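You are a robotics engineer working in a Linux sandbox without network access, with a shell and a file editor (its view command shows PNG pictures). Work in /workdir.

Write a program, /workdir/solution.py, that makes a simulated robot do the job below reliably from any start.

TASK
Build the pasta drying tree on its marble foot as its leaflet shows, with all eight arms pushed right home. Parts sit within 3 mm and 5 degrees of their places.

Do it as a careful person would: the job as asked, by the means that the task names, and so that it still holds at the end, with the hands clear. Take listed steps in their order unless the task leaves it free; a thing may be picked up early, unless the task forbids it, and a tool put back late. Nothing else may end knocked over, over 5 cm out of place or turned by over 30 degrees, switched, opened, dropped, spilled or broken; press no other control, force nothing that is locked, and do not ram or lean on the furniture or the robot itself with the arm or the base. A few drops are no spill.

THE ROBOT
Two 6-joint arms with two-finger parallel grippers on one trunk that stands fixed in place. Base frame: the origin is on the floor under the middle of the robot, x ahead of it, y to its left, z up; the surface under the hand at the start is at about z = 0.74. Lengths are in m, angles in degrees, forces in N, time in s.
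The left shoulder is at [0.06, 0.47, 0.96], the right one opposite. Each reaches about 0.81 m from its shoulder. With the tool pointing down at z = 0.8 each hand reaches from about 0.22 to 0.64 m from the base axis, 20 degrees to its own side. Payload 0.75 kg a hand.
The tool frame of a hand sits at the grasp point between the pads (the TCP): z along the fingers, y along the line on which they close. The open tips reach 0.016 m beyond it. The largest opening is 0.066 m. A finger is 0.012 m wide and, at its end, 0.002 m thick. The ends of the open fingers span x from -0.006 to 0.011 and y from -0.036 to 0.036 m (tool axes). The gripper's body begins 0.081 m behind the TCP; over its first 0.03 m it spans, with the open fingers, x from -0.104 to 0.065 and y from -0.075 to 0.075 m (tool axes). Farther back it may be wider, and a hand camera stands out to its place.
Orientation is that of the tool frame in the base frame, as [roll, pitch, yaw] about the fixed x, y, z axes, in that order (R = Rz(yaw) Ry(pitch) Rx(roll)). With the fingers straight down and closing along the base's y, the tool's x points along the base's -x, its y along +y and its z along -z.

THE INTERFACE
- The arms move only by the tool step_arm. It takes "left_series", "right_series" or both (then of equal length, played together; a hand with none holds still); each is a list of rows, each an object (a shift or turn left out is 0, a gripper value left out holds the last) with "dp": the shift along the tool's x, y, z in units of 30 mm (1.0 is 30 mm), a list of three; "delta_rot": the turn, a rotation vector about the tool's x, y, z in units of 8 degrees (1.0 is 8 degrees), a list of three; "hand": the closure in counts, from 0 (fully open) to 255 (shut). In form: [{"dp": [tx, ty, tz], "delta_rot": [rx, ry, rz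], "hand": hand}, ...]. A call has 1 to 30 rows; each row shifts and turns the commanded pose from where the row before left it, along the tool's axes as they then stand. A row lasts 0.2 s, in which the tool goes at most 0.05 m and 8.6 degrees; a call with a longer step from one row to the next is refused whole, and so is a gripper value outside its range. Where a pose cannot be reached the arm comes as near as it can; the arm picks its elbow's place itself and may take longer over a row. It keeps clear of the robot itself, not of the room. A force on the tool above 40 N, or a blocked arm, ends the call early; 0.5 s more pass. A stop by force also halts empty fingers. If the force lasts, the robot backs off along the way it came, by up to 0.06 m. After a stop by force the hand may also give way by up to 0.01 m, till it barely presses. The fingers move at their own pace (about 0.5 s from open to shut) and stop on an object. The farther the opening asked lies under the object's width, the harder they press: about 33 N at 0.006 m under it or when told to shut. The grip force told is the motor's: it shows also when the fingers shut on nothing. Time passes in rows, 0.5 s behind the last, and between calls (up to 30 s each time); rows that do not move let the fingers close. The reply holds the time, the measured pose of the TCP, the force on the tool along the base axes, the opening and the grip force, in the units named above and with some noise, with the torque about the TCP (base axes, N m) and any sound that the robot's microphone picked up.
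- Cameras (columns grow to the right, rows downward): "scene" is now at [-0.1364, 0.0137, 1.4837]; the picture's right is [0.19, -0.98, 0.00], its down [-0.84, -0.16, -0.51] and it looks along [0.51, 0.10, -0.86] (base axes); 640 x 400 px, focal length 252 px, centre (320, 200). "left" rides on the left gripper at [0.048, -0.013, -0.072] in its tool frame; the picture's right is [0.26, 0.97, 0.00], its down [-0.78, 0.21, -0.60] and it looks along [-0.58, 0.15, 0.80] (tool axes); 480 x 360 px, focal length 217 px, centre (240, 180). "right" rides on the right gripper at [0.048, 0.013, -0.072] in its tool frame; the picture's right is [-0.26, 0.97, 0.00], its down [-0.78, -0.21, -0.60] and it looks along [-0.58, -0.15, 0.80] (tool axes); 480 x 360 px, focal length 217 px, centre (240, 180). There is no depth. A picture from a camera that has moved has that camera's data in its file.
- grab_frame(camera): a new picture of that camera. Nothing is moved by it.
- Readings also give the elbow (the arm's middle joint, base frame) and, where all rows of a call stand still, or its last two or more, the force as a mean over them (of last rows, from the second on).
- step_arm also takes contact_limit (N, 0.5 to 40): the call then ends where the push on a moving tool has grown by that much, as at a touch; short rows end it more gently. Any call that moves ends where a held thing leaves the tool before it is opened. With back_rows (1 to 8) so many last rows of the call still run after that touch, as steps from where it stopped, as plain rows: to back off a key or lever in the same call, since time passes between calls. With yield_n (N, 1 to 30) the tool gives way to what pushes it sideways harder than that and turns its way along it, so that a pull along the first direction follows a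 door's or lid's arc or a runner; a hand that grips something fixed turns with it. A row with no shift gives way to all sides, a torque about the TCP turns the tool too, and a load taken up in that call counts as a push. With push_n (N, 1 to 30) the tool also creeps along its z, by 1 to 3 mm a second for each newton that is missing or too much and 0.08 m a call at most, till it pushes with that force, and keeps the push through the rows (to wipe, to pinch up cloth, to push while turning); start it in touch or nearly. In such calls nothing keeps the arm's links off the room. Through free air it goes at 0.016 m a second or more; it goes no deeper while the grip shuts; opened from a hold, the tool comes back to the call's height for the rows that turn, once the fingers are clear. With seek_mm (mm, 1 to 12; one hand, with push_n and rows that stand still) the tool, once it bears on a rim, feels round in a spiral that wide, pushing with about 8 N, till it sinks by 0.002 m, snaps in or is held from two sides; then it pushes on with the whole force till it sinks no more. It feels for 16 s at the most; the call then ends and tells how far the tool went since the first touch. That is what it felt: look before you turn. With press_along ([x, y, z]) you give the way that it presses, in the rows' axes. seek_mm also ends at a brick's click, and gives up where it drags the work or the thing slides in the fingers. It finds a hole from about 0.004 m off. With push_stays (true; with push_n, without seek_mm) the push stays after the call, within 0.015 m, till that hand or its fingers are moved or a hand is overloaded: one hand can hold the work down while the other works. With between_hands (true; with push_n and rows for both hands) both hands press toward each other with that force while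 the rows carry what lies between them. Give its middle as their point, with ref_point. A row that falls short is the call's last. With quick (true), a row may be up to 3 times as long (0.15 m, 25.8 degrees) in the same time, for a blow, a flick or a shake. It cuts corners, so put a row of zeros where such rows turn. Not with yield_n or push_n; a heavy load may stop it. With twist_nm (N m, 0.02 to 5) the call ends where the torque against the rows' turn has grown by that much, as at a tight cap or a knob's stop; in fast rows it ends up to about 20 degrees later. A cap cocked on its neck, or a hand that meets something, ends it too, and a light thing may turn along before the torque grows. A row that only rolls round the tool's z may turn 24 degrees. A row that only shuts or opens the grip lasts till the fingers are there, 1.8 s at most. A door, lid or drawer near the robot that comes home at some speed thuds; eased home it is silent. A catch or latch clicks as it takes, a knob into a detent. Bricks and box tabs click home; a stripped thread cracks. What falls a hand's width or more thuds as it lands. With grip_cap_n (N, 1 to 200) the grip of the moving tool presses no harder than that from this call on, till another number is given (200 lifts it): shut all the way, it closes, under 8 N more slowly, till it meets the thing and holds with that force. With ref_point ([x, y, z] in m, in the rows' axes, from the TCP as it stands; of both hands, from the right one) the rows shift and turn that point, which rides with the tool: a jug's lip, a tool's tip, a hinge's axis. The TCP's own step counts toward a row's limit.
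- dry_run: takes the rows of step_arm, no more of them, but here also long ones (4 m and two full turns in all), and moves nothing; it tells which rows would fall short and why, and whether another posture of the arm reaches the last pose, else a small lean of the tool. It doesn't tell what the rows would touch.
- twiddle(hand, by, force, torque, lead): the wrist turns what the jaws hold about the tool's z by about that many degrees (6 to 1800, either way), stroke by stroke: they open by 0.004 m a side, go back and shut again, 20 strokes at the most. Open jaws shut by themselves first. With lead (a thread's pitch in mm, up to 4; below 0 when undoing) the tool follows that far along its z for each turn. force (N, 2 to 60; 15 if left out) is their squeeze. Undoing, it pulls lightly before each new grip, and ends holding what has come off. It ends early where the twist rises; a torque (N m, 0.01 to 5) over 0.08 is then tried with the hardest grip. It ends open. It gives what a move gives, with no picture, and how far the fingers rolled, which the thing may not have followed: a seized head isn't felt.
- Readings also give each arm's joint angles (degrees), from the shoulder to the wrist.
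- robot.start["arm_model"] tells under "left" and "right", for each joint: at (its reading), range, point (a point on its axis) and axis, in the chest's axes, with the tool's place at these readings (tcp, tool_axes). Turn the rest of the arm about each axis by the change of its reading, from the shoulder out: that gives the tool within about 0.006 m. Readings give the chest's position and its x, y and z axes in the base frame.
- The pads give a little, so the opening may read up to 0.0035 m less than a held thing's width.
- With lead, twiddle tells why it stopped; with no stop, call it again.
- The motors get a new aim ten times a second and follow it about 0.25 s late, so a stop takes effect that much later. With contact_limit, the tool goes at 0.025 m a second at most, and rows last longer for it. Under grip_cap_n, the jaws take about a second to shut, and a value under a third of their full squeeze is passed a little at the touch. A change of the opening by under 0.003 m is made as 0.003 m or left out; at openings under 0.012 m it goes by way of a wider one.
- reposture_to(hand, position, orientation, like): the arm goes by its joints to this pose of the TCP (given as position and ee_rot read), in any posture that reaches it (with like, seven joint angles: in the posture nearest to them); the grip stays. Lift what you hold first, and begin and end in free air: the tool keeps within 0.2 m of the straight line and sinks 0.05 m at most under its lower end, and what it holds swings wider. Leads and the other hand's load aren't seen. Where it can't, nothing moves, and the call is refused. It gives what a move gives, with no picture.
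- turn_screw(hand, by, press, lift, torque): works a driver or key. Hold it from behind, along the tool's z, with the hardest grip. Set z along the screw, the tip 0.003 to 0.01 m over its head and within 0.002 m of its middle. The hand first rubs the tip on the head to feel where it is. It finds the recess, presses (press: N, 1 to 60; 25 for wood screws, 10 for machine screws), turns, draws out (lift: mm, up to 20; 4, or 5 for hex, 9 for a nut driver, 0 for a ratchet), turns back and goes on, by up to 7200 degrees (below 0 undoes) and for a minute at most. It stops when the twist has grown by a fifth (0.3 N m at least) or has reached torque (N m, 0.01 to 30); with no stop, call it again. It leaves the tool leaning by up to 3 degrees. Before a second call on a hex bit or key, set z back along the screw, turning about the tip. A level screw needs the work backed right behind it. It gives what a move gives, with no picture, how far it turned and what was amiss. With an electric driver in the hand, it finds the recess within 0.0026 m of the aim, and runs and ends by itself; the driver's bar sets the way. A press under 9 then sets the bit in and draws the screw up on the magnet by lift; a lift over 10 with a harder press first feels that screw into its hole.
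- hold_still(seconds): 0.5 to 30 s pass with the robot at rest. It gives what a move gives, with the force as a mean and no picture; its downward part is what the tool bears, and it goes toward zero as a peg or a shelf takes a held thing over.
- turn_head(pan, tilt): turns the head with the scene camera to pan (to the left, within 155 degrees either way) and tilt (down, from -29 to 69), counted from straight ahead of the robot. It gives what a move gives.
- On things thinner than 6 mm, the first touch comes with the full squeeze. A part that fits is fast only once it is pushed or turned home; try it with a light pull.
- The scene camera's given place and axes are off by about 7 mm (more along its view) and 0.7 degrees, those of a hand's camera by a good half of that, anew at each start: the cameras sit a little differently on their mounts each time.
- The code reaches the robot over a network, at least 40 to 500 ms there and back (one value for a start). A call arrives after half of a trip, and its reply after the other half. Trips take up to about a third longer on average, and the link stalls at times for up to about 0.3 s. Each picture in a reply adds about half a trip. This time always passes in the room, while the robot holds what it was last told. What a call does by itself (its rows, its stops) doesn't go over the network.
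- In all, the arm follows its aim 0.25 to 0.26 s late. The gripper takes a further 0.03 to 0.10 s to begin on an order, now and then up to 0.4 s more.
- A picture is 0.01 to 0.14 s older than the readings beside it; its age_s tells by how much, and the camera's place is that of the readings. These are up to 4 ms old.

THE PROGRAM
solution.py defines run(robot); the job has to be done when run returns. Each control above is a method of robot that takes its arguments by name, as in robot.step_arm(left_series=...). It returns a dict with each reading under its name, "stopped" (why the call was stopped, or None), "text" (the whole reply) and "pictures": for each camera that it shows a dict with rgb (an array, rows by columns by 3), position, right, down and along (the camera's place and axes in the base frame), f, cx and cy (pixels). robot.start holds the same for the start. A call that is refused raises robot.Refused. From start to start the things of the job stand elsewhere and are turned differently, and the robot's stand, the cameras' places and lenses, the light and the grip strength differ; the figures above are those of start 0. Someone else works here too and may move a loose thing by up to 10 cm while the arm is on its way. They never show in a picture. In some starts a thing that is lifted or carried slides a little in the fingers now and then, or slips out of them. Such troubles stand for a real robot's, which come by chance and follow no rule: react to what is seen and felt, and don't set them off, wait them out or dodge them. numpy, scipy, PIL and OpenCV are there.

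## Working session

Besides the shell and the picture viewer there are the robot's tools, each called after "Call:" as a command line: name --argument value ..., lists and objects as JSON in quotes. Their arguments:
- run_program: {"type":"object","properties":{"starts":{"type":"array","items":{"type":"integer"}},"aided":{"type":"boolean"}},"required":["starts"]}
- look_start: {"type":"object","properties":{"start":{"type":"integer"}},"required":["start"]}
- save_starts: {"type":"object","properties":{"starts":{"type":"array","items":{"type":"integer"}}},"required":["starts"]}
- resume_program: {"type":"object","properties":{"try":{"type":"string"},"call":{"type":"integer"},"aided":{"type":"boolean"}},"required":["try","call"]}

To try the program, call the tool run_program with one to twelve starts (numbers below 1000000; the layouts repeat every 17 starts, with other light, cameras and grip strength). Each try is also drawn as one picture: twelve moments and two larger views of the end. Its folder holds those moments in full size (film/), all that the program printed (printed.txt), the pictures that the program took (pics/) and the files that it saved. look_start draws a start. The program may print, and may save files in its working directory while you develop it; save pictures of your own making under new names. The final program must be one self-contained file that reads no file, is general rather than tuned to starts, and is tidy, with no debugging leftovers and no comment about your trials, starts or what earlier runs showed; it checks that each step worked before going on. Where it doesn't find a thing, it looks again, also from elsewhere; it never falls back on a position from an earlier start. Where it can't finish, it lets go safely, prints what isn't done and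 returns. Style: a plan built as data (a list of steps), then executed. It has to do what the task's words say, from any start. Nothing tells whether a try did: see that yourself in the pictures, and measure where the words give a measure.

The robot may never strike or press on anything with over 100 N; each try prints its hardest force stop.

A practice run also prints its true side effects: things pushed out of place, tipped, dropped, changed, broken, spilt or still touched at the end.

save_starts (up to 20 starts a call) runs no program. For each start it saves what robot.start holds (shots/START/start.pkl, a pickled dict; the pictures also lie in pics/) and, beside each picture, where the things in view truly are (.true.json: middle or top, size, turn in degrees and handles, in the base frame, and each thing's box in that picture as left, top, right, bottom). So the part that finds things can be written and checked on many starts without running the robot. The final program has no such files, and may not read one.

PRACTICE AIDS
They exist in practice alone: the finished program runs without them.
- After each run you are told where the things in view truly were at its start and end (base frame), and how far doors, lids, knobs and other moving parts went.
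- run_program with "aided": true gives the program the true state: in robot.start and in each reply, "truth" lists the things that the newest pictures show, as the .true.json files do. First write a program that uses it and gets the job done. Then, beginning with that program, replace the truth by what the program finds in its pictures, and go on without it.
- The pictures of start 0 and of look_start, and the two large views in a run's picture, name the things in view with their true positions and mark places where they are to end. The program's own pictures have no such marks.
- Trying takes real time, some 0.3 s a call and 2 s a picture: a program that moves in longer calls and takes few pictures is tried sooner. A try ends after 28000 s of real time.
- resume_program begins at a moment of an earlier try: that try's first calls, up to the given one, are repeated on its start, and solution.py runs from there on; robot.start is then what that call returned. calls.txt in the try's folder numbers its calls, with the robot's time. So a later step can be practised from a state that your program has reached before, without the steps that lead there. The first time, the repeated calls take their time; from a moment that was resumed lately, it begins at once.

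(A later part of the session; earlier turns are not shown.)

```bash
cd /workdir; cat src/10_geometry.py src/20_shapes.py src/30_view.py
```

```text
from collections import Counter, namedtuple
from itertools import combinations, product

import cv2
import numpy as np
from scipy.sparse.csgraph import dijkstra
from scipy.spatial import ConvexHull

MM = 0.001
DEG = np.pi / 180
TABLE = 0.74
UP = np.array([0.0, 0.0, 1.0])


class Trouble(Exception):
    """A step did not work out."""


# ---------------------------------------------------------------- geometry

def unit(v):
    return v / (np.linalg.norm(v, axis=-1, keepdims=True) + 1e-15)


def spin(vector):
    """Rotation matrix of a rotation vector."""
    return cv2.Rodrigues(np.asarray(vector, float))[0]


def spin_of(R):
    """Rotation vector of a rotation matrix."""
    half = np.array([R[2, 1] - R[1, 2], R[0, 2] - R[2, 0], R[1, 0] - R[0, 1]]) / 2
    return half if np.trace(R) > 2.9999 else cv2.Rodrigues(np.ascontiguousarray(R))[0].ravel()


def about_x(degrees):
    return spin([degrees * DEG, 0, 0])


def about_y(degrees):
    return spin([0, degrees * DEG, 0])


def about_z(degrees):
    return spin([0, 0, degrees * DEG])


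def frame(R=np.eye(3), p=(0, 0, 0)):
    T = np.eye(4)
    T[:3, :3], T[:3, 3] = R, p
    return T


def shift(*p):
    return frame(p=np.ravel(p))


def inverse(T):
    return frame(T[:3, :3].T, -T[:3, :3].T @ T[:3, 3])


def carry(T, points):
    return np.asarray(points) @ T[:3, :3].T + T[:3, 3]


def nudge(T, twist):
    """T shifted, and turned about its own origin, along its parent's axes."""
    return frame(spin(twist[3:]) @ T[:3, :3], T[:3, 3] + twist[:3])


def gap(A, B):
    """The twist that nudges B into A."""
    return np.r_[A[:3, 3] - B[:3, 3], spin_of(A[:3, :3] @ B[:3, :3].T)]


def spatial(R, origin):
    """Maps a twist about origin, in the axes R, to one about the world's origin."""
    return np.block([[R, np.cross(origin, R.T).T], [np.zeros((3, 3)), R]])


def spread(mm, degrees):
    """Covariance of a pose with these deviations in place and turn."""
    return np.diag(np.r_[np.ones(3) * mm * MM, np.ones(3) * degrees * DEG] ** 2)


def ramp(x, zero, one):
    return np.clip((x - zero) / (one - zero), 0, 1)


def heading(v):
    return np.arctan2(v[1], v[0]) / DEG


def level(degrees):
    return np.array([np.cos(degrees * DEG), np.sin(degrees * DEG), 0])


def wrap(degrees, period=360):
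    return (degrees + period / 2) % period - period / 2


def slope_of(T):
    """The angle between a frame's z axis and its parent's."""
    return np.arccos(np.clip(T[2, 2], -1, 1)) / DEG


def pointing(p, azimuth, tilt):
    """Tool pose at p whose fingers close level and lean from straight down toward azimuth."""
    return frame(about_z(azimuth) @ about_y(-tilt) @ np.diag([-1.0, 1, -1]), p)


def from_segment(points, a, b):
    """Distance of points from the line segment between a and b."""
    along = np.clip((points - a) @ (b - a) / max((b - a) @ (b - a), 1e-12), 0, 1)
    return np.linalg.norm(points - a - np.multiply.outer(along, b - a), axis=-1)


def cuboid(*spans):
    return np.array(list(product(*spans))) * MM


def skin(hulls, pitch=7 * MM):
    """Points along the edges of convex hulls."""
    points = [np.linspace(hull[a], hull[b], int(np.linalg.norm(hull[a] - hull[b]) / pitch) + 2) for hull in hulls
              for a, b in {pair for face in ConvexHull(hull).simplices for pair in combinations(sorted(face), 2)}]
    points = np.vstack([*hulls, *points])
    return points[np.unique(np.round(points / pitch), axis=0, return_index=True)[1]]


# ------------------------------------------------------------------ shapes

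class Shape:
    """Convex solids about a z axis, with points along their edges."""

    def __init__(self, height, radius):
        self.height, self.radius = height * MM, radius * MM
        self.rows, self.solids, self.hulls, self.ball = [], [], [], None

    def edge(self, a, b, face1, face2, soft=False, pitch=2 * MM, margin=MM):
        """A soft edge shows only where it is part of the outline."""
        length = np.linalg.norm(b - a)
        count = max(1, round((length - 2 * margin) / pitch))
        for k in range(count):
            t = (margin + (length - 2 * margin) * (k + 0.5) / count) / length
            self.rows.append(np.r_[a + (b - a) * t, (b - a) / length, face1, face2, soft])

    def solid(self, normals, corners):
        self.solids.append((normals, (corners @ normals.T).max(0)))
        self.hulls.append(corners)

    def prism(self, sides, profile, soft=(), pitch=2 * MM):
        """profile lists (radius, z) in mm from the bottom up; many sides make it round."""
        profile = np.array(profile) * MM
        angle = 2 * np.pi * np.arange(sides) / sides
        corner = np.c_[np.cos(angle + np.pi / sides), np.sin(angle + np.pi / sides)]
        corner /= np.cos(np.pi / sides) if sides <= 8 else 1
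        rings = [np.c_[r * corner, np.full(sides, z)] for r, z in profile]
        walls = [unit(np.c_[dz * np.cos(angle), dz * np.sin(angle), np.full(sides, -dr)])
                 for dr, dz in np.diff(profile, axis=0)]
        faces = [np.tile(-UP, (sides, 1)), *walls, np.tile(UP, (sides, 1))]
        for j, ring in enumerate(rings):
            for i in range(sides):
                self.edge(ring[i - 1], ring[i], faces[j][i], faces[j + 1][i], j in soft, min(pitch, self.radius / 7),
                          MM if sides <= 8 else 0)
                if j < len(walls) and profile[j + 1, 1] - profile[j, 1] > 3 * MM:
                    self.edge(ring[i], rings[j + 1][i], walls[j][i], walls[j][(i + 1) % sides],
                              sides > 8, pitch)
        self.solid(np.vstack([*walls, UP, -UP]), np.vstack(rings))
        return self

    def tenon(self):
        z = self.height / MM
        return self.prism(4, [(8, z), (8, z + 13.5), (6.5, z + 15)], soft=(2,))

    def holes(self, first):
        for out in (level(first + 90 * k) for k in range(4)):
            side = np.cross(UP, out)
            for a in np.arange(16) * np.pi / 8:
                point = out * self.radius + UP * HOLE_Z + HOLE_R * (np.cos(a) * side + np.sin(a) * UP)
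                self.rows.append(np.r_[point, np.cos(a) * UP - np.sin(a) * side, out, out, False])
        return self

    def sphere(self, z, radius):
        self.ball = (UP * z, radius)
        k = np.arange(60) + 0.5
        rise, angle = 1 - k / 30, np.pi * (1 + 5 ** 0.5) * k
        normals = np.c_[np.sqrt(1 - rise ** 2)[:, None] * np.c_[np.cos(angle), np.sin(angle)], rise]
        self.solid(normals, UP * z + normals * radius * 0.97)
        return self

    def hides(self, eye, points, grow=0.0):
        """Which points lie behind this shape as seen from eye."""
        rays, hidden = points - eye, np.zeros(len(points), bool)
        for normals, offsets in self.solids:
            rate = rays @ normals.T
            t = (offsets + grow - normals @ eye) / np.where(abs(rate) < 1e-12, 1e-12, rate)
            enter = np.where(rate < 0, t, 0).max(1).clip(0)
            leave = np.where(rate >= 0, t, 1).min(1).clip(None, 1)
            hidden |= (leave - enter) * np.linalg.norm(rays, axis=1) > 1.2 * MM
        return hidden

    def filling(self, grow):
        """Points spread over the shape's main body, grown or shrunk by this much."""
        corners = np.vstack(self.hulls if self.ball else self.hulls[:1])
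        heights = np.linspace(corners[:, 2].min() - grow, corners[:, 2].max() + grow, 5 + int(self.height / 0.015))
        return np.array([level(45 * k) * (self.radius + grow) + UP * z for z in heights for k in range(8)])

    def outline(self, eye):
        """The edge points that show from eye, thinned where edges run toward it, and the edges' directions."""
        rows = self.rows = np.asarray(self.rows)
        sight = unit(eye - rows[:, :3])
        a, b = (sight * rows[:, 6:9]).sum(1), (sight * rows[:, 9:12]).sum(1)
        shown = np.where(rows[:, 12] > 0, a * b < 0, np.maximum(a, b) > 0.04)
        across = np.sqrt(abs(1 - (sight * rows[:, 3:6]).sum(1) ** 2))
        rows = rows[shown & (across > 0.75 * (np.arange(len(rows)) * 0.618 % 1)), :6]
        if self.ball:
            centre, radius = self.ball
            toward, ratio = unit(eye - centre), radius / np.linalg.norm(eye - centre)
            u = unit(np.cross(toward, [0.01, 0, 1]))
            angle = np.arange(48)[:, None] * np.pi / 24
            out = np.cos(angle) * u + np.sin(angle) * np.cross(toward, u)
            rim = centre + radius * (toward * ratio + out * np.sqrt(1 - ratio ** 2))
            rows = np.vstack([rows, np.c_[rim, np.cross(toward, out)]])
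        rows = rows[~self.hides(eye, rows[:, :3], -0.1 * MM)] if self.solids else rows
        return rows[:, :3], rows[:, 3:]


def block(sides, radius, height):
    return Shape(height, radius).prism(sides, [(radius, 0), (radius, height)])


HOLE_Z, HOLE_R, HOLE_DEPTH = 25 * MM, 6.1 * MM, 22 * MM
HALF_ARM = 75 * MM
TENON = 15 * MM
PLAY = 2.0  # degrees that a part can turn either way on its tenon
DROOP = 1.7  # degrees that an arm sinks in its hole


def turns(*degrees):
    return [frame(about_z(turn)) for turn in degrees]


# rests: the tilts at which it can lie on a table; likenesses: other poses in which it looks much the same;
# grip: the height and the width at which it is gripped; first_hole: a hub's holes, in degrees from its tenon's faces
Kind = namedtuple("Kind", "shape colour rests likenesses grip first_hole", defaults=(None,))
KINDS = {
    "foot": Kind(Shape(26, 75).prism(64, [(75, 3), (75, 24), (73, 26)], (1, 2), 5 * MM).tenon(), "white", [0],
                 turns(*range(-40, 50, 8)), (41, 16)),
    "column": Kind(block(4, 17, 130).tenon(), "wood", [0, 90], [], (65, 34)),
    "dark hub": Kind(block(8, 28, 36).tenon().holes(45), "brown", [0, 90, 145, 180], turns(45), (24, 56), 45),
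    "spacer": Kind(block(4, 17, 40).tenon(), "wood", [0, 90, 180], [], (25, 34)),
    "teal hub": Kind(block(8, 28, 36).tenon().holes(0), "teal", [0, 90, 145, 180], turns(45), (24, 56), 0),
    "finial": Kind(block(4, 17, 20).sphere(35 * MM, 18 * MM), "yellow", [0, 88], [], (16, 34)),
    "arm": Kind(Shape(150, 5).prism(20, [(3.6, -75), (5.1, -73.5), (5.1, 73.5), (3.6, 75)], (0, 1, 2, 3)), "wood",
                [90], [shift(0, 0, slide * MM) for slide in range(-21, 22, 3)], (0, 10)),
}
RACK_HEIGHT = 21 * MM
RACK_BLOCKS = [cuboid((-50, 50), (-135, 135), (-50, 6)), cuboid((-50, -41), (-135, 135), (-50, 21)),
               cuboid((41, 50), (-135, 135), (-50, 21))]
LYING = frame(about_y(90))
PAD = shift(-2 * MM, 0, 10 * MM)  # the middle of the finger pads, in the tool frame
APPROACH, LIFT = 75 * MM, 30 * MM  # the straight ways in to a grasp and up from it

# A finger in the tool frame (mm, y outward from its pad): its hulls, and the edges that its camera sees.
FINGER_HULLS = [
    np.array([[-3.3, 0, 17], [5, 0, 17], [6, 2.3, 17], [-3.3, 2.3, 17], [-26.5, 6.5, -49], [-26, 28, -49],
              [17.5, 6.2, -39.5], [17, 24.7, -34.7]]) * MM,
    np.array([[x, y, z] for x, z in ((-27, -49), (-27, -70), (18, -39), (24, -43), (27.5, -49), (27, -70))
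              for y in (2.5 - z / 10, 31)]) * MM]
FINGER_EDGES = np.array([
    [[6.37, 2.32, 17.16], [17.01, 24.63, -34.67]], [[-3.08, 0.13, 16.7], [-26.54, 6.56, -49.13]],
    [[-3.08, 0.13, 16.7], [4.4, 0.08, 16.57]], [[0.22, 2.12, -0.85], [-19.35, 7.42, -55.51]],
    [[0.22, 2.12, -0.85], [9.1, 5.94, -42.89]]]) * MM


def both_fingers(points, width):
    return [(points + [0, width / 2, 0]) * [1, sign, 1] for sign in (1, -1)]


def finger_shape(width, edges=FINGER_EDGES):
    shape = Shape(0, 30)
    for a, b in np.concatenate(both_fingers(edges, width)):
        shape.edge(a, b, [1, 0, 0], [0, 0, -1], pitch=2.5 * MM, margin=2.5 * MM)
    return shape


def hand_hulls(width):
    finger = [np.vstack([FINGER_HULLS[0], cuboid((-6, 11), (0, 2), (16,))]), FINGER_HULLS[1]]
    return [side for hull in finger for side in both_fingers(hull, width)] + [
        cuboid((-24, 24), (-75, 75), (-97, -66)), cuboid((24, 66), (-26, 26), (-95, -66)),
        cuboid((-106, -20), (-24, 24), (-135, -95)), cuboid((-35, 35), (-35, 35), (-235, -95))]


# ---------------------------------------------------------------- pictures

class Fit(namedtuple("Fit", "T share count information pull", defaults=(0.0, 0, None, None))):
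    """A pose laid over a picture: of count visible edge points, this share was found in place."""

    @property
    def merit(self):
        return self.count * (self.share - 0.4)


class View:
    """A picture, with the means to lay shapes over its edges. Poses are in the camera's frame."""

    def __init__(self, picture, camera):
        self.rgb, self.f, self.camera = picture["rgb"], picture["f"], camera
        self.centre = np.array([picture["cx"], picture["cy"]]) - 0.5
        self.tones = cv2.GaussianBlur(self.rgb.astype(np.float32) + 40, (0, 0), 0.7)
        self.free = np.ones(self.rgb.shape[:2], bool)
        self.slopes = self.colours = None
        self.chance = 0.52  # the share of a shape's edges that may be found where it is not

    def against(self, backdrop):
        """Leaves only the edges that an earlier picture from the same place did not have."""
        self.tones, self.chance = 150 * self.tones / backdrop.tones, 0.35
        return self

    def bears_out(self, fit, margin=0.0):
        return fit.count * (fit.share - self.chance) >= 7 and fit.share >= self.chance + margin

    def pixels(self, points):
        return points[..., :2] / np.maximum(points[..., 2:], 5 * MM) * self.f + self.centre

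    def sample(self, image, pixels):
        """Values of image at pixels; 0 outside the picture."""
        at = np.round(pixels).astype(int)
        inside = ((at >= 3) & (at < np.array(self.free.shape[::-1]) - 3)).all(-1)
        return np.where(inside, image[at[..., 1] * inside, at[..., 0] * inside], 0)

    def on_plane(self, image, points):
        """Values of image at points given in the room."""
        return self.sample(image * self.free, self.pixels(carry(inverse(self.camera.world()), points)))

    def colour(self, name, table_points):
        """How much each pixel looks like this colour, judged against the table top's own."""
        if self.colours is None:
            logs = np.log(cv2.GaussianBlur(self.rgb.astype(np.float32), (0, 0), 0.7) + 10)
            tints = logs[..., 0] - logs[..., 1], logs[..., 2] - logs[..., 1], logs[..., 1]
            seen = np.array([self.on_plane(tint, table_points) for tint in tints]).T
            seen = seen[(seen[:, 2] > 4.5) & (seen[:, 0] > -0.4)]
            if len(seen) > len(self.camera.tints):
                self.camera.tints = seen
            seen = self.camera.tints
            if len(seen) < 20:
                return np.zeros(self.free.shape)
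            mint = np.median(seen[abs(seen[:, 0] - np.percentile(seen[:, 0], 20)) < 0.04], axis=0)
            red, blue, light = (tint - own for tint, own in zip(tints, mint))
            warm, yellow = ramp(red, 0.08, 0.16), -blue / np.maximum(red, 0.05)
            self.colours = {
                "table": ramp(np.maximum(abs(red), abs(blue)), 0.09, 0.05) * ramp(light, -1.1, -0.8),
                "white": ramp(abs(red - 0.14), 0.11, 0.07) * ramp(blue, -0.05, 0) * ramp(light, -0.7, -0.4),
                "wood": warm * ramp(abs(yellow - 1.15), 0.95, 0.65) * ramp(light, -1.3, -0.9),
                "yellow": ramp(yellow, 1.7, 2.2) * ramp(blue, -0.2, -0.35),
                "brown": warm * ramp(light, -0.15, -0.3) * np.maximum(ramp(yellow, 0.65, 0.4), ramp(light, -0.9, -1.2)),
                "teal": ramp(red, -0.12, -0.22)}
        return self.colours[name]

    def cover(self, hulls, grow=0):
        """The part of the picture that these convex hulls fill."""
        mask = np.zeros(self.free.shape, np.uint8)
        for hull in hulls:
            if hull[:, 2].max() > 0.01:
                cv2.fillConvexPoly(mask, cv2.convexHull(np.round(self.pixels(hull)).astype(np.int32)), 1)
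        return cv2.dilate(mask, cv2.getStructuringElement(cv2.MORPH_ELLIPSE, (2 * grow + 1,) * 2)) > 0

    def edges(self, shape, T, others=()):
        """The shape's visible edge points, their pixels and the edges' normals in the picture."""
        points, along = shape.outline(inverse(T)[:3, 3])
        points, along = carry(T, points), along @ T[:3, :3].T
        shown = (points[:, 2] > 0.02) & (self.sample(self.free, self.pixels(points)) > 0)
        for other, there in others:
            back = inverse(there)
            shown[shown] = ~other.hides(back[:3, 3], carry(back, points[shown]), 0.8 * MM)
        points, along = points[shown], along[shown]
        pixels = self.pixels(points)
        tangent = unit(self.pixels(points + 1e-4 * along) - pixels)
        return points, pixels, np.c_[-tangent[:, 1], tangent[:, 0]]

    def match(self, pixels, normals, reach):
        """Offset and strength of the likeliest edge within reach of each pixel."""
        steps = np.arange(-reach - 1.5, reach + 1.51, 0.5)
        line = pixels[:, None] + steps[:, None] * normals[:, None]
        profile = 0
        for aside in (-1, 0, 1):
            at = (line + aside * normals[:, None, ::-1] * [1, -1]).astype(np.float32)
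            profile += cv2.remap(self.tones, at, None, cv2.INTER_CUBIC, borderMode=cv2.BORDER_REPLICATE)
        profile *= 100 / profile.mean(1, keepdims=True)
        slope = np.linalg.norm(profile[:, 2:] - profile[:, :-2], axis=2)
        before, here, after = slope[:, :-2], slope[:, 1:-1], slope[:, 2:]
        offset = steps[2:-2] + 0.25 * np.clip((before - after) / np.minimum(before - 2 * here + after, -1e-6), -1, 1)
        strength = np.where((here >= before) & (here > after), here, 0)
        best = np.arange(len(pixels)), (np.sqrt(strength) * np.exp(-0.8 * (offset / reach) ** 2)).argmax(1)
        return offset[best], strength[best]

    def fit(self, shape, T, expected, doubt, others=(), reaches=(5, 4, 3, 2.5, 2, 2)):
        """Refines T against the edges, given the pose expected with the covariance doubt."""
        prior = np.linalg.inv(doubt)
        for reach in reaches:
            points, pixels, normals = self.edges(shape, T, others)
            if len(points) < 12:
                return Fit(T)
            offset, strength = self.match(pixels, normals, reach)
            depth = points[:, 2:]
            rate = self.f * np.c_[normals / depth, -(normals * points[:, :2]).sum(1, keepdims=True) / depth ** 2]
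            J = np.c_[rate, np.cross(points - T[:3, 3], rate)]
            trust = np.clip(strength / 12, 0, 1) * (strength > 2) / (0.3 * reach) ** 2
            step, pull = np.zeros(6), prior @ gap(expected, T)
            for width in (0.5, 0.5, 0.25, 0.25, 0.25):
                weight = trust / (1 + ((offset - J @ step) / (width * reach)) ** 2) ** 2
                information = J.T @ (J * weight[:, None])
                step = np.linalg.solve(information + prior, J.T @ (weight * offset) + pull)
            T = nudge(T, step)
        rest = offset - J @ step
        share = np.mean((abs(rest) < 0.8) & (strength > 3))
        return Fit(T, share, len(points), information, J.T @ (weight * rest))

    def search(self, shape, poses, span, others=()):
        """Slides each pose up to span pixels over the picture; returns them best first."""
        if self.slopes is None:
            soft = cv2.GaussianBlur(np.log(self.tones) * 100, (0, 0), 0.8)
            dx, dy = cv2.Sobel(soft, -1, 1, 0) / 8, cv2.Sobel(soft, -1, 0, 1) / 8
            maps = []
            for c, s, _ in (level(22.5 * k).astype(np.float32) for k in range(8)):
                across = (np.linalg.norm(dx * c + dy * s, axis=2) - np.linalg.norm(dy * c - dx * s, axis=2)).clip(0)
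                across = np.where(self.free, across / (across + 5), 0.15).astype(np.float32)
                maps.append(cv2.GaussianBlur(cv2.dilate(across, np.ones((3, 3))), (0, 0), 1))
            self.slopes = np.pad(maps, ((0, 0), (60, 60), (60, 60)))
        span, found = int(min(span, 60)), []
        for T in poses:
            points, pixels, normals = self.edges(shape, T, others)
            if len(points) < 12:
                continue
            kinds = np.round(np.arctan2(normals[:, 1], normals[:, 0]) * 8 / np.pi).astype(int) % 8
            score = sum(self.slopes[kind, y - span:y + span + 1, x - span:x + span + 1]
                        for kind, (x, y) in zip(kinds, np.round(pixels).astype(int) + 60)) / (len(points) + 15)
            down, right = np.array(np.unravel_index(score.argmax(), score.shape)) - span
            ray = points.mean(0) / points[:, 2].mean()
            swing = np.cross(unit(ray), unit(ray + np.array([right, down, 0]) / self.f))
            found.append((score.max(), frame(spin(swing)) @ T))
        return [T for _, T in sorted(found, key=lambda entry: -entry[0])]
```

```bash
cd /workdir; cat src/40_belief.py src/45_sight.py
```

```text
# ------------------------------------------------------------------ belief

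class Belief:
    """A Kalman filter over a tree of frames: the arms' errors, the cameras and the parts."""

    def __init__(self):
        self.nodes, self.P = [], np.zeros((0, 0))

    def add(self, node):
        self.nodes.append(node)
        self.P = np.pad(self.P, (0, 6))
        return slice(len(self.P) - 6, len(self.P))

    def relative(self, node, other):
        """The pose of node in other's frame, and how it varies with the filter's state."""
        T, there = node.world(), other.world()
        axes = spatial(there[:3, :3], T[:3, 3])
        return inverse(there) @ T, np.linalg.solve(axes, node.rates() - other.rates())

    def learn(self, node, other, T, information, pull=np.zeros(6)):
        """Takes in that node was measured at T in other's frame."""
        done = np.zeros(len(self.P))
        for _ in range(3):
            now, G = self.relative(node, other)
            gain = self.P @ G.T @ np.linalg.inv(np.eye(6) + information @ G @ self.P @ G.T)
            change = gain @ (information @ (gap(T, now) + G @ done) + pull)
            for each in self.nodes:
                each.correct((change - done)[each.states])
            done = change
        self.P -= gain @ information @ G @ self.P
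        self.P = (self.P + self.P.T) / 2


class Node:
    """A frame whose pose on its parent is known with some doubt."""

    def __init__(self, belief, parent=None, T=np.eye(4), doubt=spread(0, 0)):
        self.belief, self.states = belief, belief.add(self)
        self.place(parent, T, doubt)

    def place(self, parent, T, doubt):
        self.parent, self.T = parent, T
        P = self.belief.P
        P[self.states], P[:, self.states] = 0, 0
        P[self.states, self.states] = doubt

    def blur(self, doubt):
        self.belief.P[self.states, self.states] += doubt

    def hand_over(self, parent):
        """Hangs the frame on another parent without moving it."""
        self.T, G = self.belief.relative(self, parent)
        F = np.eye(len(self.belief.P))
        F[self.states] = G
        self.parent, self.belief.P = parent, F @ self.belief.P @ F.T

    def correct(self, change):
        self.T = nudge(self.T, change)

    def world(self):
        return self.T if self.parent is None else self.parent.world() @ self.T

    def own_rates(self):
        return spatial(self.parent.world()[:3, :3], self.world()[:3, 3])

    def rates(self):
        """The frame's twist in the world for a change in each of the filter's states."""
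        if self.parent is None:
            return np.zeros((6, len(self.belief.P)))
        rates = self.parent.rates()
        rates[:, self.states] = self.own_rates()
        return rates

    @property
    def at(self):
        return self.world()[:3, 3]


class Camera(Node):
    tints = ()  # the table top's colours as this camera has shown them


class Part(Node):
    """A part: lost (no parent), loose in the room, in a hand, or fitted at a seat of its host."""

    def __init__(self, belief, name, kind):
        super().__init__(belief)
        self.name, self.kind, self.shape = name, KINDS[kind], KINDS[kind].shape
        self.is_arm, self.skin = kind == "arm", skin(self.shape.hulls)
        self.width = self.kind.grip[1] * MM
        self.opening = 0.026 if self.is_arm else min(self.width + 0.032, 0.066)
        self.end = shift(0, 0, -HALF_ARM * self.is_arm)  # the end that goes into the fit
        self.depth = HOLE_DEPTH if self.is_arm else TENON
        self.slack, self.host, self.seat, self.home = spread(0, 0), None, None, False
        self.origin = None  # the pose from which it was picked up
        self.absences = 0  # how often in a row it was not seen in its place
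        self.misses = self.presses = 0  # how often it failed to go in, and was pressed again

    @property
    def tip(self):
        return self.T @ self.end

    def in_pads(self, mm, degrees):
        """The covariance of its pose in the hand, for these deviations about the finger pads."""
        lever = spatial(np.eye(3), PAD[:3, 3] - self.T[:3, 3])
        return lever @ spread(mm, degrees) @ lever.T

    def axial(self, mm, degrees):
        """The covariance of its pose, for these deviations along and about its own axis."""
        axes = np.kron(np.eye(2), self.T[:3, :3])
        return axes @ spread([0, 0, mm], [0, 0, degrees]) @ axes.T

    def put(self, parent, T, doubt, slack):
        """slack is how far it may turn out to have shifted there."""
        self.place(parent, T, doubt)
        self.slack = slack

    def lose(self):
        """Gives up its place; its pose remains as a hint."""
        self.place(None, self.world(), spread(0, 0))
        self.host, self.home, self.absences = None, False, 0

    def in_seat(self, mm, degrees):
        """The covariance of its pose on its host, for these deviations about its seated end."""
        lever = spatial(self.seat[:3, :3], self.seat[:3, :3] @ (self.end[:3, 3] + UP * self.depth / 2))
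        return lever @ spread(mm, degrees) @ lever.T

    def play(self):
        return self.in_seat(0.4, [0.7, 0.7, PLAY])

    def reseat(self):
        pivot = self.end @ shift(UP * self.depth / 2)
        rest = self.seat @ pivot @ frame(about_y(DROOP * self.is_arm)) @ inverse(pivot)
        self.put(self.host, rest, self.play(), self.in_seat([2, 2, 6], 3))

    def rejoin(self):
        """Takes in that it sits on its host, although a hand holds it."""
        self.belief.learn(self, self.host, self.seat, np.linalg.inv(self.play()))

    def offset(self):
        """Its pose as seen from its seat."""
        return inverse(self.host.world() @ self.seat) @ self.world()

    def top_seats(self):
        return [frame(about_z(turn), UP * self.shape.height) for turn in (0, 90, 180, 270)]

    def hole_seats(self):
        along = shift(self.shape.radius - HOLE_DEPTH + HALF_ARM, 0, HOLE_Z)
        return [frame(about_z(self.kind.first_hole + turn)) @ along @ LYING for turn in (0, 90, 180, 270)]

    def twins(self):
        """Turns that leave a loose arm looking the same, each with the drawback of gripping it after that."""
        if not self.is_arm or self.host:
            return [(0, np.eye(4))]
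        axis = self.world()[:3, 2]
        ends = [about_z(heading(way)) @ about_y(np.arccos(way[2]) / DEG) for way in (axis, -axis)]
        return [(abs(roll) / 10, frame(self.world()[:3, :3].T @ R @ about_z(roll)))
                for R in ends for roll in (0, -15, 15, -30, 30)]

    def grasps(self):
        """Tool poses in the part's frame, each with its drawback."""
        if self.is_arm:
            return [(abs(tilt - 35) / 10 + behind / 15 + rise,
                     inverse(LYING) @ pointing([behind * MM, 0, rise * MM], 180, tilt) @ inverse(PAD))
                    for behind, tilt, rise in product((14, 21, 40), (15, 25, 35, 45), (0, 4, 7))]
        sides = range(0, 360, 90 if self.kind.first_hole is None else 45)
        return [(abs(tilt - 33) / 10 + 2 * (side % 90 == self.kind.first_hole),
                 pointing(UP * self.kind.grip[0] * MM, side, tilt) @ inverse(PAD))
                for side, tilt in product(sides, range(-35, 170, 10))]

    def below(self):
        """The parts that it stands on, from the foot up."""
        return [*self.host.below(), self.host] if self.host else []

    def rides_on(self, node):
        return self.parent is node or isinstance(self.parent, Part) and self.parent.rides_on(node)

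    def hulls(self, T):
        return [carry(T @ self.world(), hull) for hull in self.shape.hulls]


class Linkage(Node):
    """An arm's six joints; its states are the errors of their readings."""

    UPPER, FORE, HAND = np.array([0.06, 0, 0.3]), 0.3, 0.2
    LOW, HIGH = np.array([-170, -100, 10, -172, 8, -172]), np.array([170, 66, 170, 172, 122, 172])

    def __init__(self, belief, base):
        super().__init__(belief, base, doubt=np.diag(np.array([1.2, 0.7, 0.7, 3, 2, 3]) * DEG) ** 2)
        self.read, self.errors = np.zeros(6), np.zeros(6)

    @classmethod
    def links(cls, q):
        """Axis and a point on it for each joint, and the tool's pose, from the shoulder."""
        turret = about_z(q[0])
        fore = turret @ about_y(q[1] + q[2])
        elbow = turret @ about_y(q[1]) @ cls.UPPER
        wrist = elbow + fore[:, 2] * cls.FORE
        rolled = fore @ about_z(q[3])
        R = rolled @ about_y(q[4]) @ about_z(q[5])
        axes = np.array([UP, turret[:, 1], turret[:, 1], fore[:, 2], rolled[:, 1], R[:, 2]])
        points = np.array([0 * UP, 0 * UP, elbow, wrist, wrist, wrist])
        return axes, points, frame(R, wrist + R[:, 2] * cls.HAND)

    @classmethod
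    def solve(cls, T):
        """Joint angles for a tool pose from the shoulder; None if it is out of reach."""
        wrist = T[:3, 3] - cls.HAND * T[:3, 2]
        upper, kink = np.linalg.norm(cls.UPPER), np.arctan2(cls.UPPER[0], cls.UPPER[2])
        cosine = (wrist @ wrist - upper ** 2 - cls.FORE ** 2) / (2 * upper * cls.FORE)
        if abs(cosine) > 1:
            return None
        bend = np.arccos(cosine)
        lean = np.arctan2(np.hypot(*wrist[:2]), wrist[2])
        lean -= np.arctan2(cls.FORE * np.sin(bend), upper + cls.FORE * cosine)
        M = (about_z(heading(wrist)) @ about_y((lean + bend) / DEG)).T @ T[:3, :3]
        return np.array([heading(wrist) * DEG, lean - kink, bend + kink, np.arctan2(M[1, 2], M[0, 2]),
                         np.arccos(np.clip(M[2, 2], -1, 1)), np.arctan2(M[2, 1], -M[2, 0])]) / DEG

    def correct(self, change):
        self.errors = self.errors + change / DEG

    def world(self):
        return self.parent.world() @ self.links(self.read + self.errors)[2]

    def own_rates(self):
        axes, points, _ = self.links(self.read + self.errors)
        base = self.parent.world()
        axes = axes @ base[:3, :3].T
        return np.c_[np.cross(carry(base, points), axes), axes].T


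# ------------------------------------------------------------------- sight

ON_TABLE = spread([5, 5, 0.1], [0.05, 0.05, 6])
TUMBLED = spread([5, 5, 6], [5, 5, 6])


class Table:
    """The free strip of table top between its front edge and the two leaflet stands."""

    def __init__(self, view):
        grid = self.grid(0.15, 0.95, -0.7, 0.7, 5 * MM)
        mask = view.on_plane(view.colour("table", self.grid(0.3, 0.6, -0.35, 0.4, 0.01).reshape(-1, 3)), grid) > 0.5
        mask = cv2.morphologyEx(mask.astype(np.uint8), cv2.MORPH_OPEN, np.ones((3, 3)))
        _, labels, sizes, _ = cv2.connectedComponentsWithStats(cv2.dilate(mask, np.ones((5, 45))))
        if len(sizes) < 2 or sizes[1:, 4].max() < 4000:
            raise Trouble("the table top is not to be seen")
        mask = (mask > 0) & (labels == 1 + sizes[1:, 4].argmax())
        used = mask.sum(0) > 4
        x, y = np.where(mask, grid[..., 0], np.nan)[:, used], grid[0, used, 1]
        self.right, self.left, self.middle = y.min(), y.max(), (y.min() + y.max()) / 2
        self.front = np.percentile(np.nanmin(x, axis=0), 30)
        self.backs = [np.percentile(np.nanmax(x, axis=0)[side], 65) for side in (y > self.middle, y <= self.middle)]
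        self.rack = None

    @staticmethod
    def grid(x0, x1, y0, y1, step):
        x, y = np.mgrid[x0:x1:step, y0:y1:step]
        return np.dstack([x, y, np.full_like(x, TABLE)])

    def inset(self, points):
        """How far inside the strip these points lie."""
        x, y = points[..., 0], points[..., 1]
        back = np.where(y > self.middle, *self.backs)
        return np.min([x - self.front, back - x, self.left - y, y - self.right], axis=0)

    def spots(self, step, margin):
        points = self.grid(0.17, 0.95, -0.7, 0.7, step).reshape(-1, 3)
        return points[self.inset(points) > margin]

    def on_rack(self, point):
        return self.rack is None or (abs(carry(inverse(self.rack), point)[:2]) < [0.04, 0.14]).all()

    def clearance(self, points):
        """Distance to the top and the rack, and to the robot's own platform and the stands.

        The left stand leans toward the robot, the right one away from it.
        """
        x, y, z = points.T
        over, below = z - (TABLE + 0.27), [z - TABLE]
        if self.rack is not None:
            local = carry(inverse(self.rack), points)
            below += [np.maximum(corners[0] - local, local - corners[-1]).max(1) for corners in RACK_BLOCKS]
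        beside = [np.maximum(x - 0.175, z - 0.835),
                  np.max([self.backs[0] - x, over, self.middle - 0.02 - y], axis=0),
                  np.maximum((self.backs[1] - x + 0.55 * (z - TABLE)) * 0.87, over)]
        return np.min(below), np.min(beside)


class Sight:
    """Finds parts in pictures and keeps the belief in line with them."""

    def __init__(self):
        self.belief = Belief()
        self.room = Node(self.belief)
        self.parts = {name: Part(self.belief, name, name) for name in KINDS if name != "arm"}
        self.parts.update({f"arm {n}": Part(self.belief, f"arm {n}", "arm") for n in range(1, 9)})
        self.table = None
        self.random = np.random.default_rng(0)

    def known(self, but=()):
        return [part for part in self.parts.values() if part.parent is not None and part not in but]

    def loose(self):
        return [part for part in self.known() if part.parent is self.room]

    def blockers(self, view, part):
        """The other parts that may hide some of this one."""
        back = inverse(view.camera.world())
        ray = unit(carry(back, part.at)) if part.parent else None
        others = [(other.shape, back @ other.world()) for other in self.known([part])]
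        return [(shape, T) for shape, T in others if ray is None or np.linalg.norm(np.cross(ray, T[:3, 3])) < 0.25]

    def expectation(self, view, part):
        """The part's pose in the camera's frame, its doubt, and the map from the axes of the part's parent."""
        T, G = self.belief.relative(part, view.camera)
        axes = (inverse(view.camera.world()) @ part.parent.world())[:3, :3]
        return T, G @ self.belief.P @ G.T + spread(0.3, 0.2), np.kron(np.eye(2), axes)

    def best_fit(self, view, part, expected, doubt, poses=None):
        """The best fit within doubt of the expected pose, or near the given poses."""
        others = self.blockers(view, part)
        span = 3 * view.f * np.sqrt(doubt[0, 0] + doubt[1, 1]) / max(expected[2, 3], 0.05)
        starts = [expected]
        if poses is not None:
            starts += view.search(part.shape, poses, 10, others)[:4]
        elif span > 7:
            draws = self.random.multivariate_normal(np.zeros(6), doubt, 24)
            starts += view.search(part.shape, starts + [nudge(expected, x) for x in draws], min(span, 30), others)[:2]
        return max((view.fit(part.shape, T, expected, doubt, others) for T in starts),
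                   key=lambda fit: fit.merit, default=Fit(expected))

    def absorb(self, view, part, fit):
        """Learns from a fit, allowing for edges that all lie a little off."""
        ray, distance = unit(fit.T[:3, 3]), np.linalg.norm(fit.T[:3, 3])
        floor = spread(0.15 * distance / view.f / MM, 0.2)
        floor[:3, :3] += np.outer(ray, ray) * (0.15 * distance ** 2 / view.f / max(part.shape.radius, 0.015)) ** 2
        damp = np.linalg.inv(np.eye(6) + fit.information @ floor)
        self.belief.learn(part, view.camera, fit.T, damp @ fit.information, damp @ fit.pull)
        if part.parent is self.room:
            part.T = shift(UP * max(0, TABLE - carry(part.T, part.skin)[:, 2].min())) @ part.T

    @staticmethod
    def plausible(T, expected, doubt):
        miss = gap(T, expected)
        return miss @ np.linalg.solve(doubt, miss) < 25

    def track(self, view, part, slack=None, poses=None):
        """Measures a part about where it is believed to be, or within its slack. Returns whether it is there."""
        slack = part.slack if slack is None else slack
        expected, doubt, axes = self.expectation(view, part)
        fit = self.best_fit(view, part, expected, doubt)
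        fits = view.bears_out(fit) and self.plausible(fit.T, expected, doubt)
        if poses or fit.count >= 16 and (not fits or fit.share < 0.8):
            doubt = doubt + axes @ slack @ axes.T
            wider = self.best_fit(view, part, expected, doubt, poses)
            better = wider.share > fit.share and wider.merit > 1.1 * fit.merit + 4
            if ((better if fits else wider.merit > (view.chance - 0.37) * fit.count + 4)
                    and view.bears_out(wider, 0.08) and self.plausible(wider.T, expected, doubt)):
                part.blur(slack)
                fit, fits = wider, True
        if fits:
            self.absorb(view, part, fit)
        return fits

    def shown(self, view, part):
        """The share of the part's edges that the picture should show."""
        T = inverse(view.camera.world()) @ part.world()
        return len(view.edges(part.shape, T, self.blockers(view, part))[0]) / len(part.shape.outline(inverse(T)[:3, 3])[0])

    def in_plain_view(self, view, part, within):
        return np.linalg.norm(part.at - view.camera.at) < within and self.shown(view, part) > 0.7

    def vanished(self, view, part):
        """Whether a loose part's place is in plain view and shows nothing of its colour."""
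        if not self.in_plain_view(view, part, 0.3):
            return False
        body = view.cover(part.hulls(inverse(view.camera.world()))) & view.free
        return view.colour(part.kind.colour, self.table.spots(0.01, 0.01))[body].mean() < 0.1

    def reconsider(self, view, part):
        """Tries the poses in which a loose part looks much the same. Returns by how much it was turned."""
        T, doubt, axes = self.expectation(view, part)
        doubt, others = doubt + axes @ part.axial(1, 3) @ axes.T, self.blockers(view, part)
        starts = [T, *(T @ like for like in part.kind.likenesses)]
        now, *fits = [view.fit(part.shape, start, start, doubt, others, (3, 2, 2)) for start in starts]
        best = max(fits, key=lambda fit: fit.merit, default=now)
        if best.merit <= now.merit + (0.04 if part.is_arm else 0.015) * now.count:
            return 0
        change = inverse(T) @ best.T
        turn = heading(change[:3, 0]) * (not part.is_arm)
        part.T = part.T @ frame(about_z(turn), UP * change[2, 3] * part.is_arm)
        part.blur(part.axial(2 * part.is_arm, 3))
        self.track(view, part)
        return abs(turn)

    def resting(self, part, tumbled):
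        """The poses in which the part can rest on the table at the origin."""
        for tilt in part.kind.rests if tumbled else part.kind.rests[:1]:
            faces = (0, 45) if 0 < tilt < 180 and len(part.shape.hulls[0]) == 16 else (0,)
            yaws = range(0, 180, 3) if part.is_arm else range(0, 360, 10) if 0 < tilt < 180 else (0,)
            for face, yaw in product(faces, yaws):
                R = about_z(yaw) @ about_y(tilt) @ about_z(face)
                height = -(np.vstack(part.shape.hulls) @ R[2]).min()
                yield frame(R, [0, 0, RACK_HEIGHT if part.is_arm and not tumbled else 0 if tilt == 0 else height])

    def candidates(self, view, part, tumbled=False, count=3):
        """The likeliest poses of a part in the room by its colour, away from the other known parts."""
        spots, paint = self.table.spots(4 * MM, part.shape.radius - 0.04), self.paint(view, part)
        if view.camera.parent is not self.room:
            spots = spots[np.linalg.norm(spots - view.camera.at, axis=1) < 0.44]
        inner, shell = part.shape.filling(-3 * MM), part.shape.filling(8 * MM)
        found = []
        for rest in self.resting(part, tumbled):
            middle = carry(rest, inner.mean(0))
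            near = spots[view.on_plane(paint, spots + middle + rest[:3, 2] * 0.008) > 0.3]
            inside, around = (view.on_plane(paint, near[:, None] + carry(rest, p)).mean(1) for p in (inner, shell))
            score = inside - 0.7 * around
            found += [(score[k], shift(near[k]) @ rest) for k in np.argsort(-score)[:200] if score[k] > 0.25]
        chosen = []
        for _, T in sorted(found, key=lambda entry: -entry[0]):
            middle = carry(T, inner.mean(0))
            if all(np.linalg.norm(carry(other, inner) - middle, axis=1).min() > 0.018 for other in chosen):
                chosen.append(T)
                if len(chosen) == count:
                    break
        return chosen

    def convincing(self, view, part, fit):
        """Whether a fit shows the whole part from near, on the table, and standing out by its colour."""
        whole = len(part.shape.outline(inverse(fit.T)[:3, 3])[0])
        if (fit.share < (0.58 if part.is_arm else 0.65) or fit.count < (0.75 if part.kind.colour == "wood" else 0.65) * whole
                or np.linalg.norm(fit.T[:3, 3]) > 0.42 or self.table.inset((view.camera.world() @ fit.T)[:3, 3]) < -0.03):
            return False
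        hulls = [carry(fit.T, hull) for hull in part.shape.hulls]
        paint, body = self.paint(view, part), view.cover(hulls)
        inside = ~(cv2.dilate((~body).astype(np.uint8), np.ones((3, 3))) > 0) & view.free
        around = view.cover(hulls, 5) & ~view.cover(hulls, 2) & view.free
        contrast = paint[inside].mean() - paint[around].mean() if inside.any() and around.any() else 0
        return contrast > (0.7 if part.kind.colour == "wood" else 0.5)

    def paint(self, view, part):
        """How much each pixel has the part's colour, leaving out the other known parts."""
        back = inverse(view.camera.world())
        hulls = [hull for other in self.known([part]) for hull in other.hulls(back)]
        return view.colour(part.kind.colour, self.table.spots(0.01, 0.01)) * ~view.cover(hulls, 1)

    def identify(self, view, part, T, slack):
        """Looks for the part's edges at a candidate pose; if they are there, that is where it now is."""
        before = part.parent, part.T, part.slack, self.belief.P.copy()
        was = self.expectation(view, part)[:2] if part.parent is self.room else None
        part.put(self.room, T, slack + spread([15, 15, 0], [0, 0, 40]), slack)
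        expected, doubt, _ = self.expectation(view, part)
        yaws = range(-45, 45, 6) if abs(T[2, 2]) > 0.99 else (-6, -3, 0, 3, 6)
        back = inverse(view.camera.world())
        fit = self.best_fit(view, part, expected, doubt, [back @ nudge(T, np.r_[0, 0, 0, UP * a * DEG]) for a in yaws])
        seen = self.convincing(view, part, fit) and self.plausible(fit.T, expected, doubt)
        if seen and was and T[2, 2] > 0.99:
            same = [fit.T @ frame(about_z(a)) for a in range(0, 360, 90)]
            same = [T for T in same if self.plausible(T, *was)]
            if same:
                part.parent, part.T, part.slack, self.belief.P = before
                fit = fit._replace(T=same[0])
        if seen:
            self.absorb(view, part, fit)
            self.reconsider(view, part)
        else:
            part.parent, part.T, part.slack, self.belief.P = before
        return seen

    def find(self, view, part, tumbled=False):
        candidates = self.candidates(view, part, tumbled)
        return any(self.identify(view, part, T, slack) for slack in (ON_TABLE, TUMBLED)[:1 + tumbled] for T in candidates)

    def find_arms(self, view):
        """Adds the loose arms that the picture shows, on the rack or off it, to the known ones."""
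        lost = [part for part in self.parts.values() if part.is_arm and part.parent is None]
        for T in self.candidates(view, lost[0], False, len(lost) + 2) if lost else ():
            if lost and self.table.on_rack(T[:3, 3]) and self.identify(view, lost[0], T, ON_TABLE):
                lost.pop(0)
        if lost and self.table.rack is not None:
            self.find(view, lost[0], tumbled=True)
```

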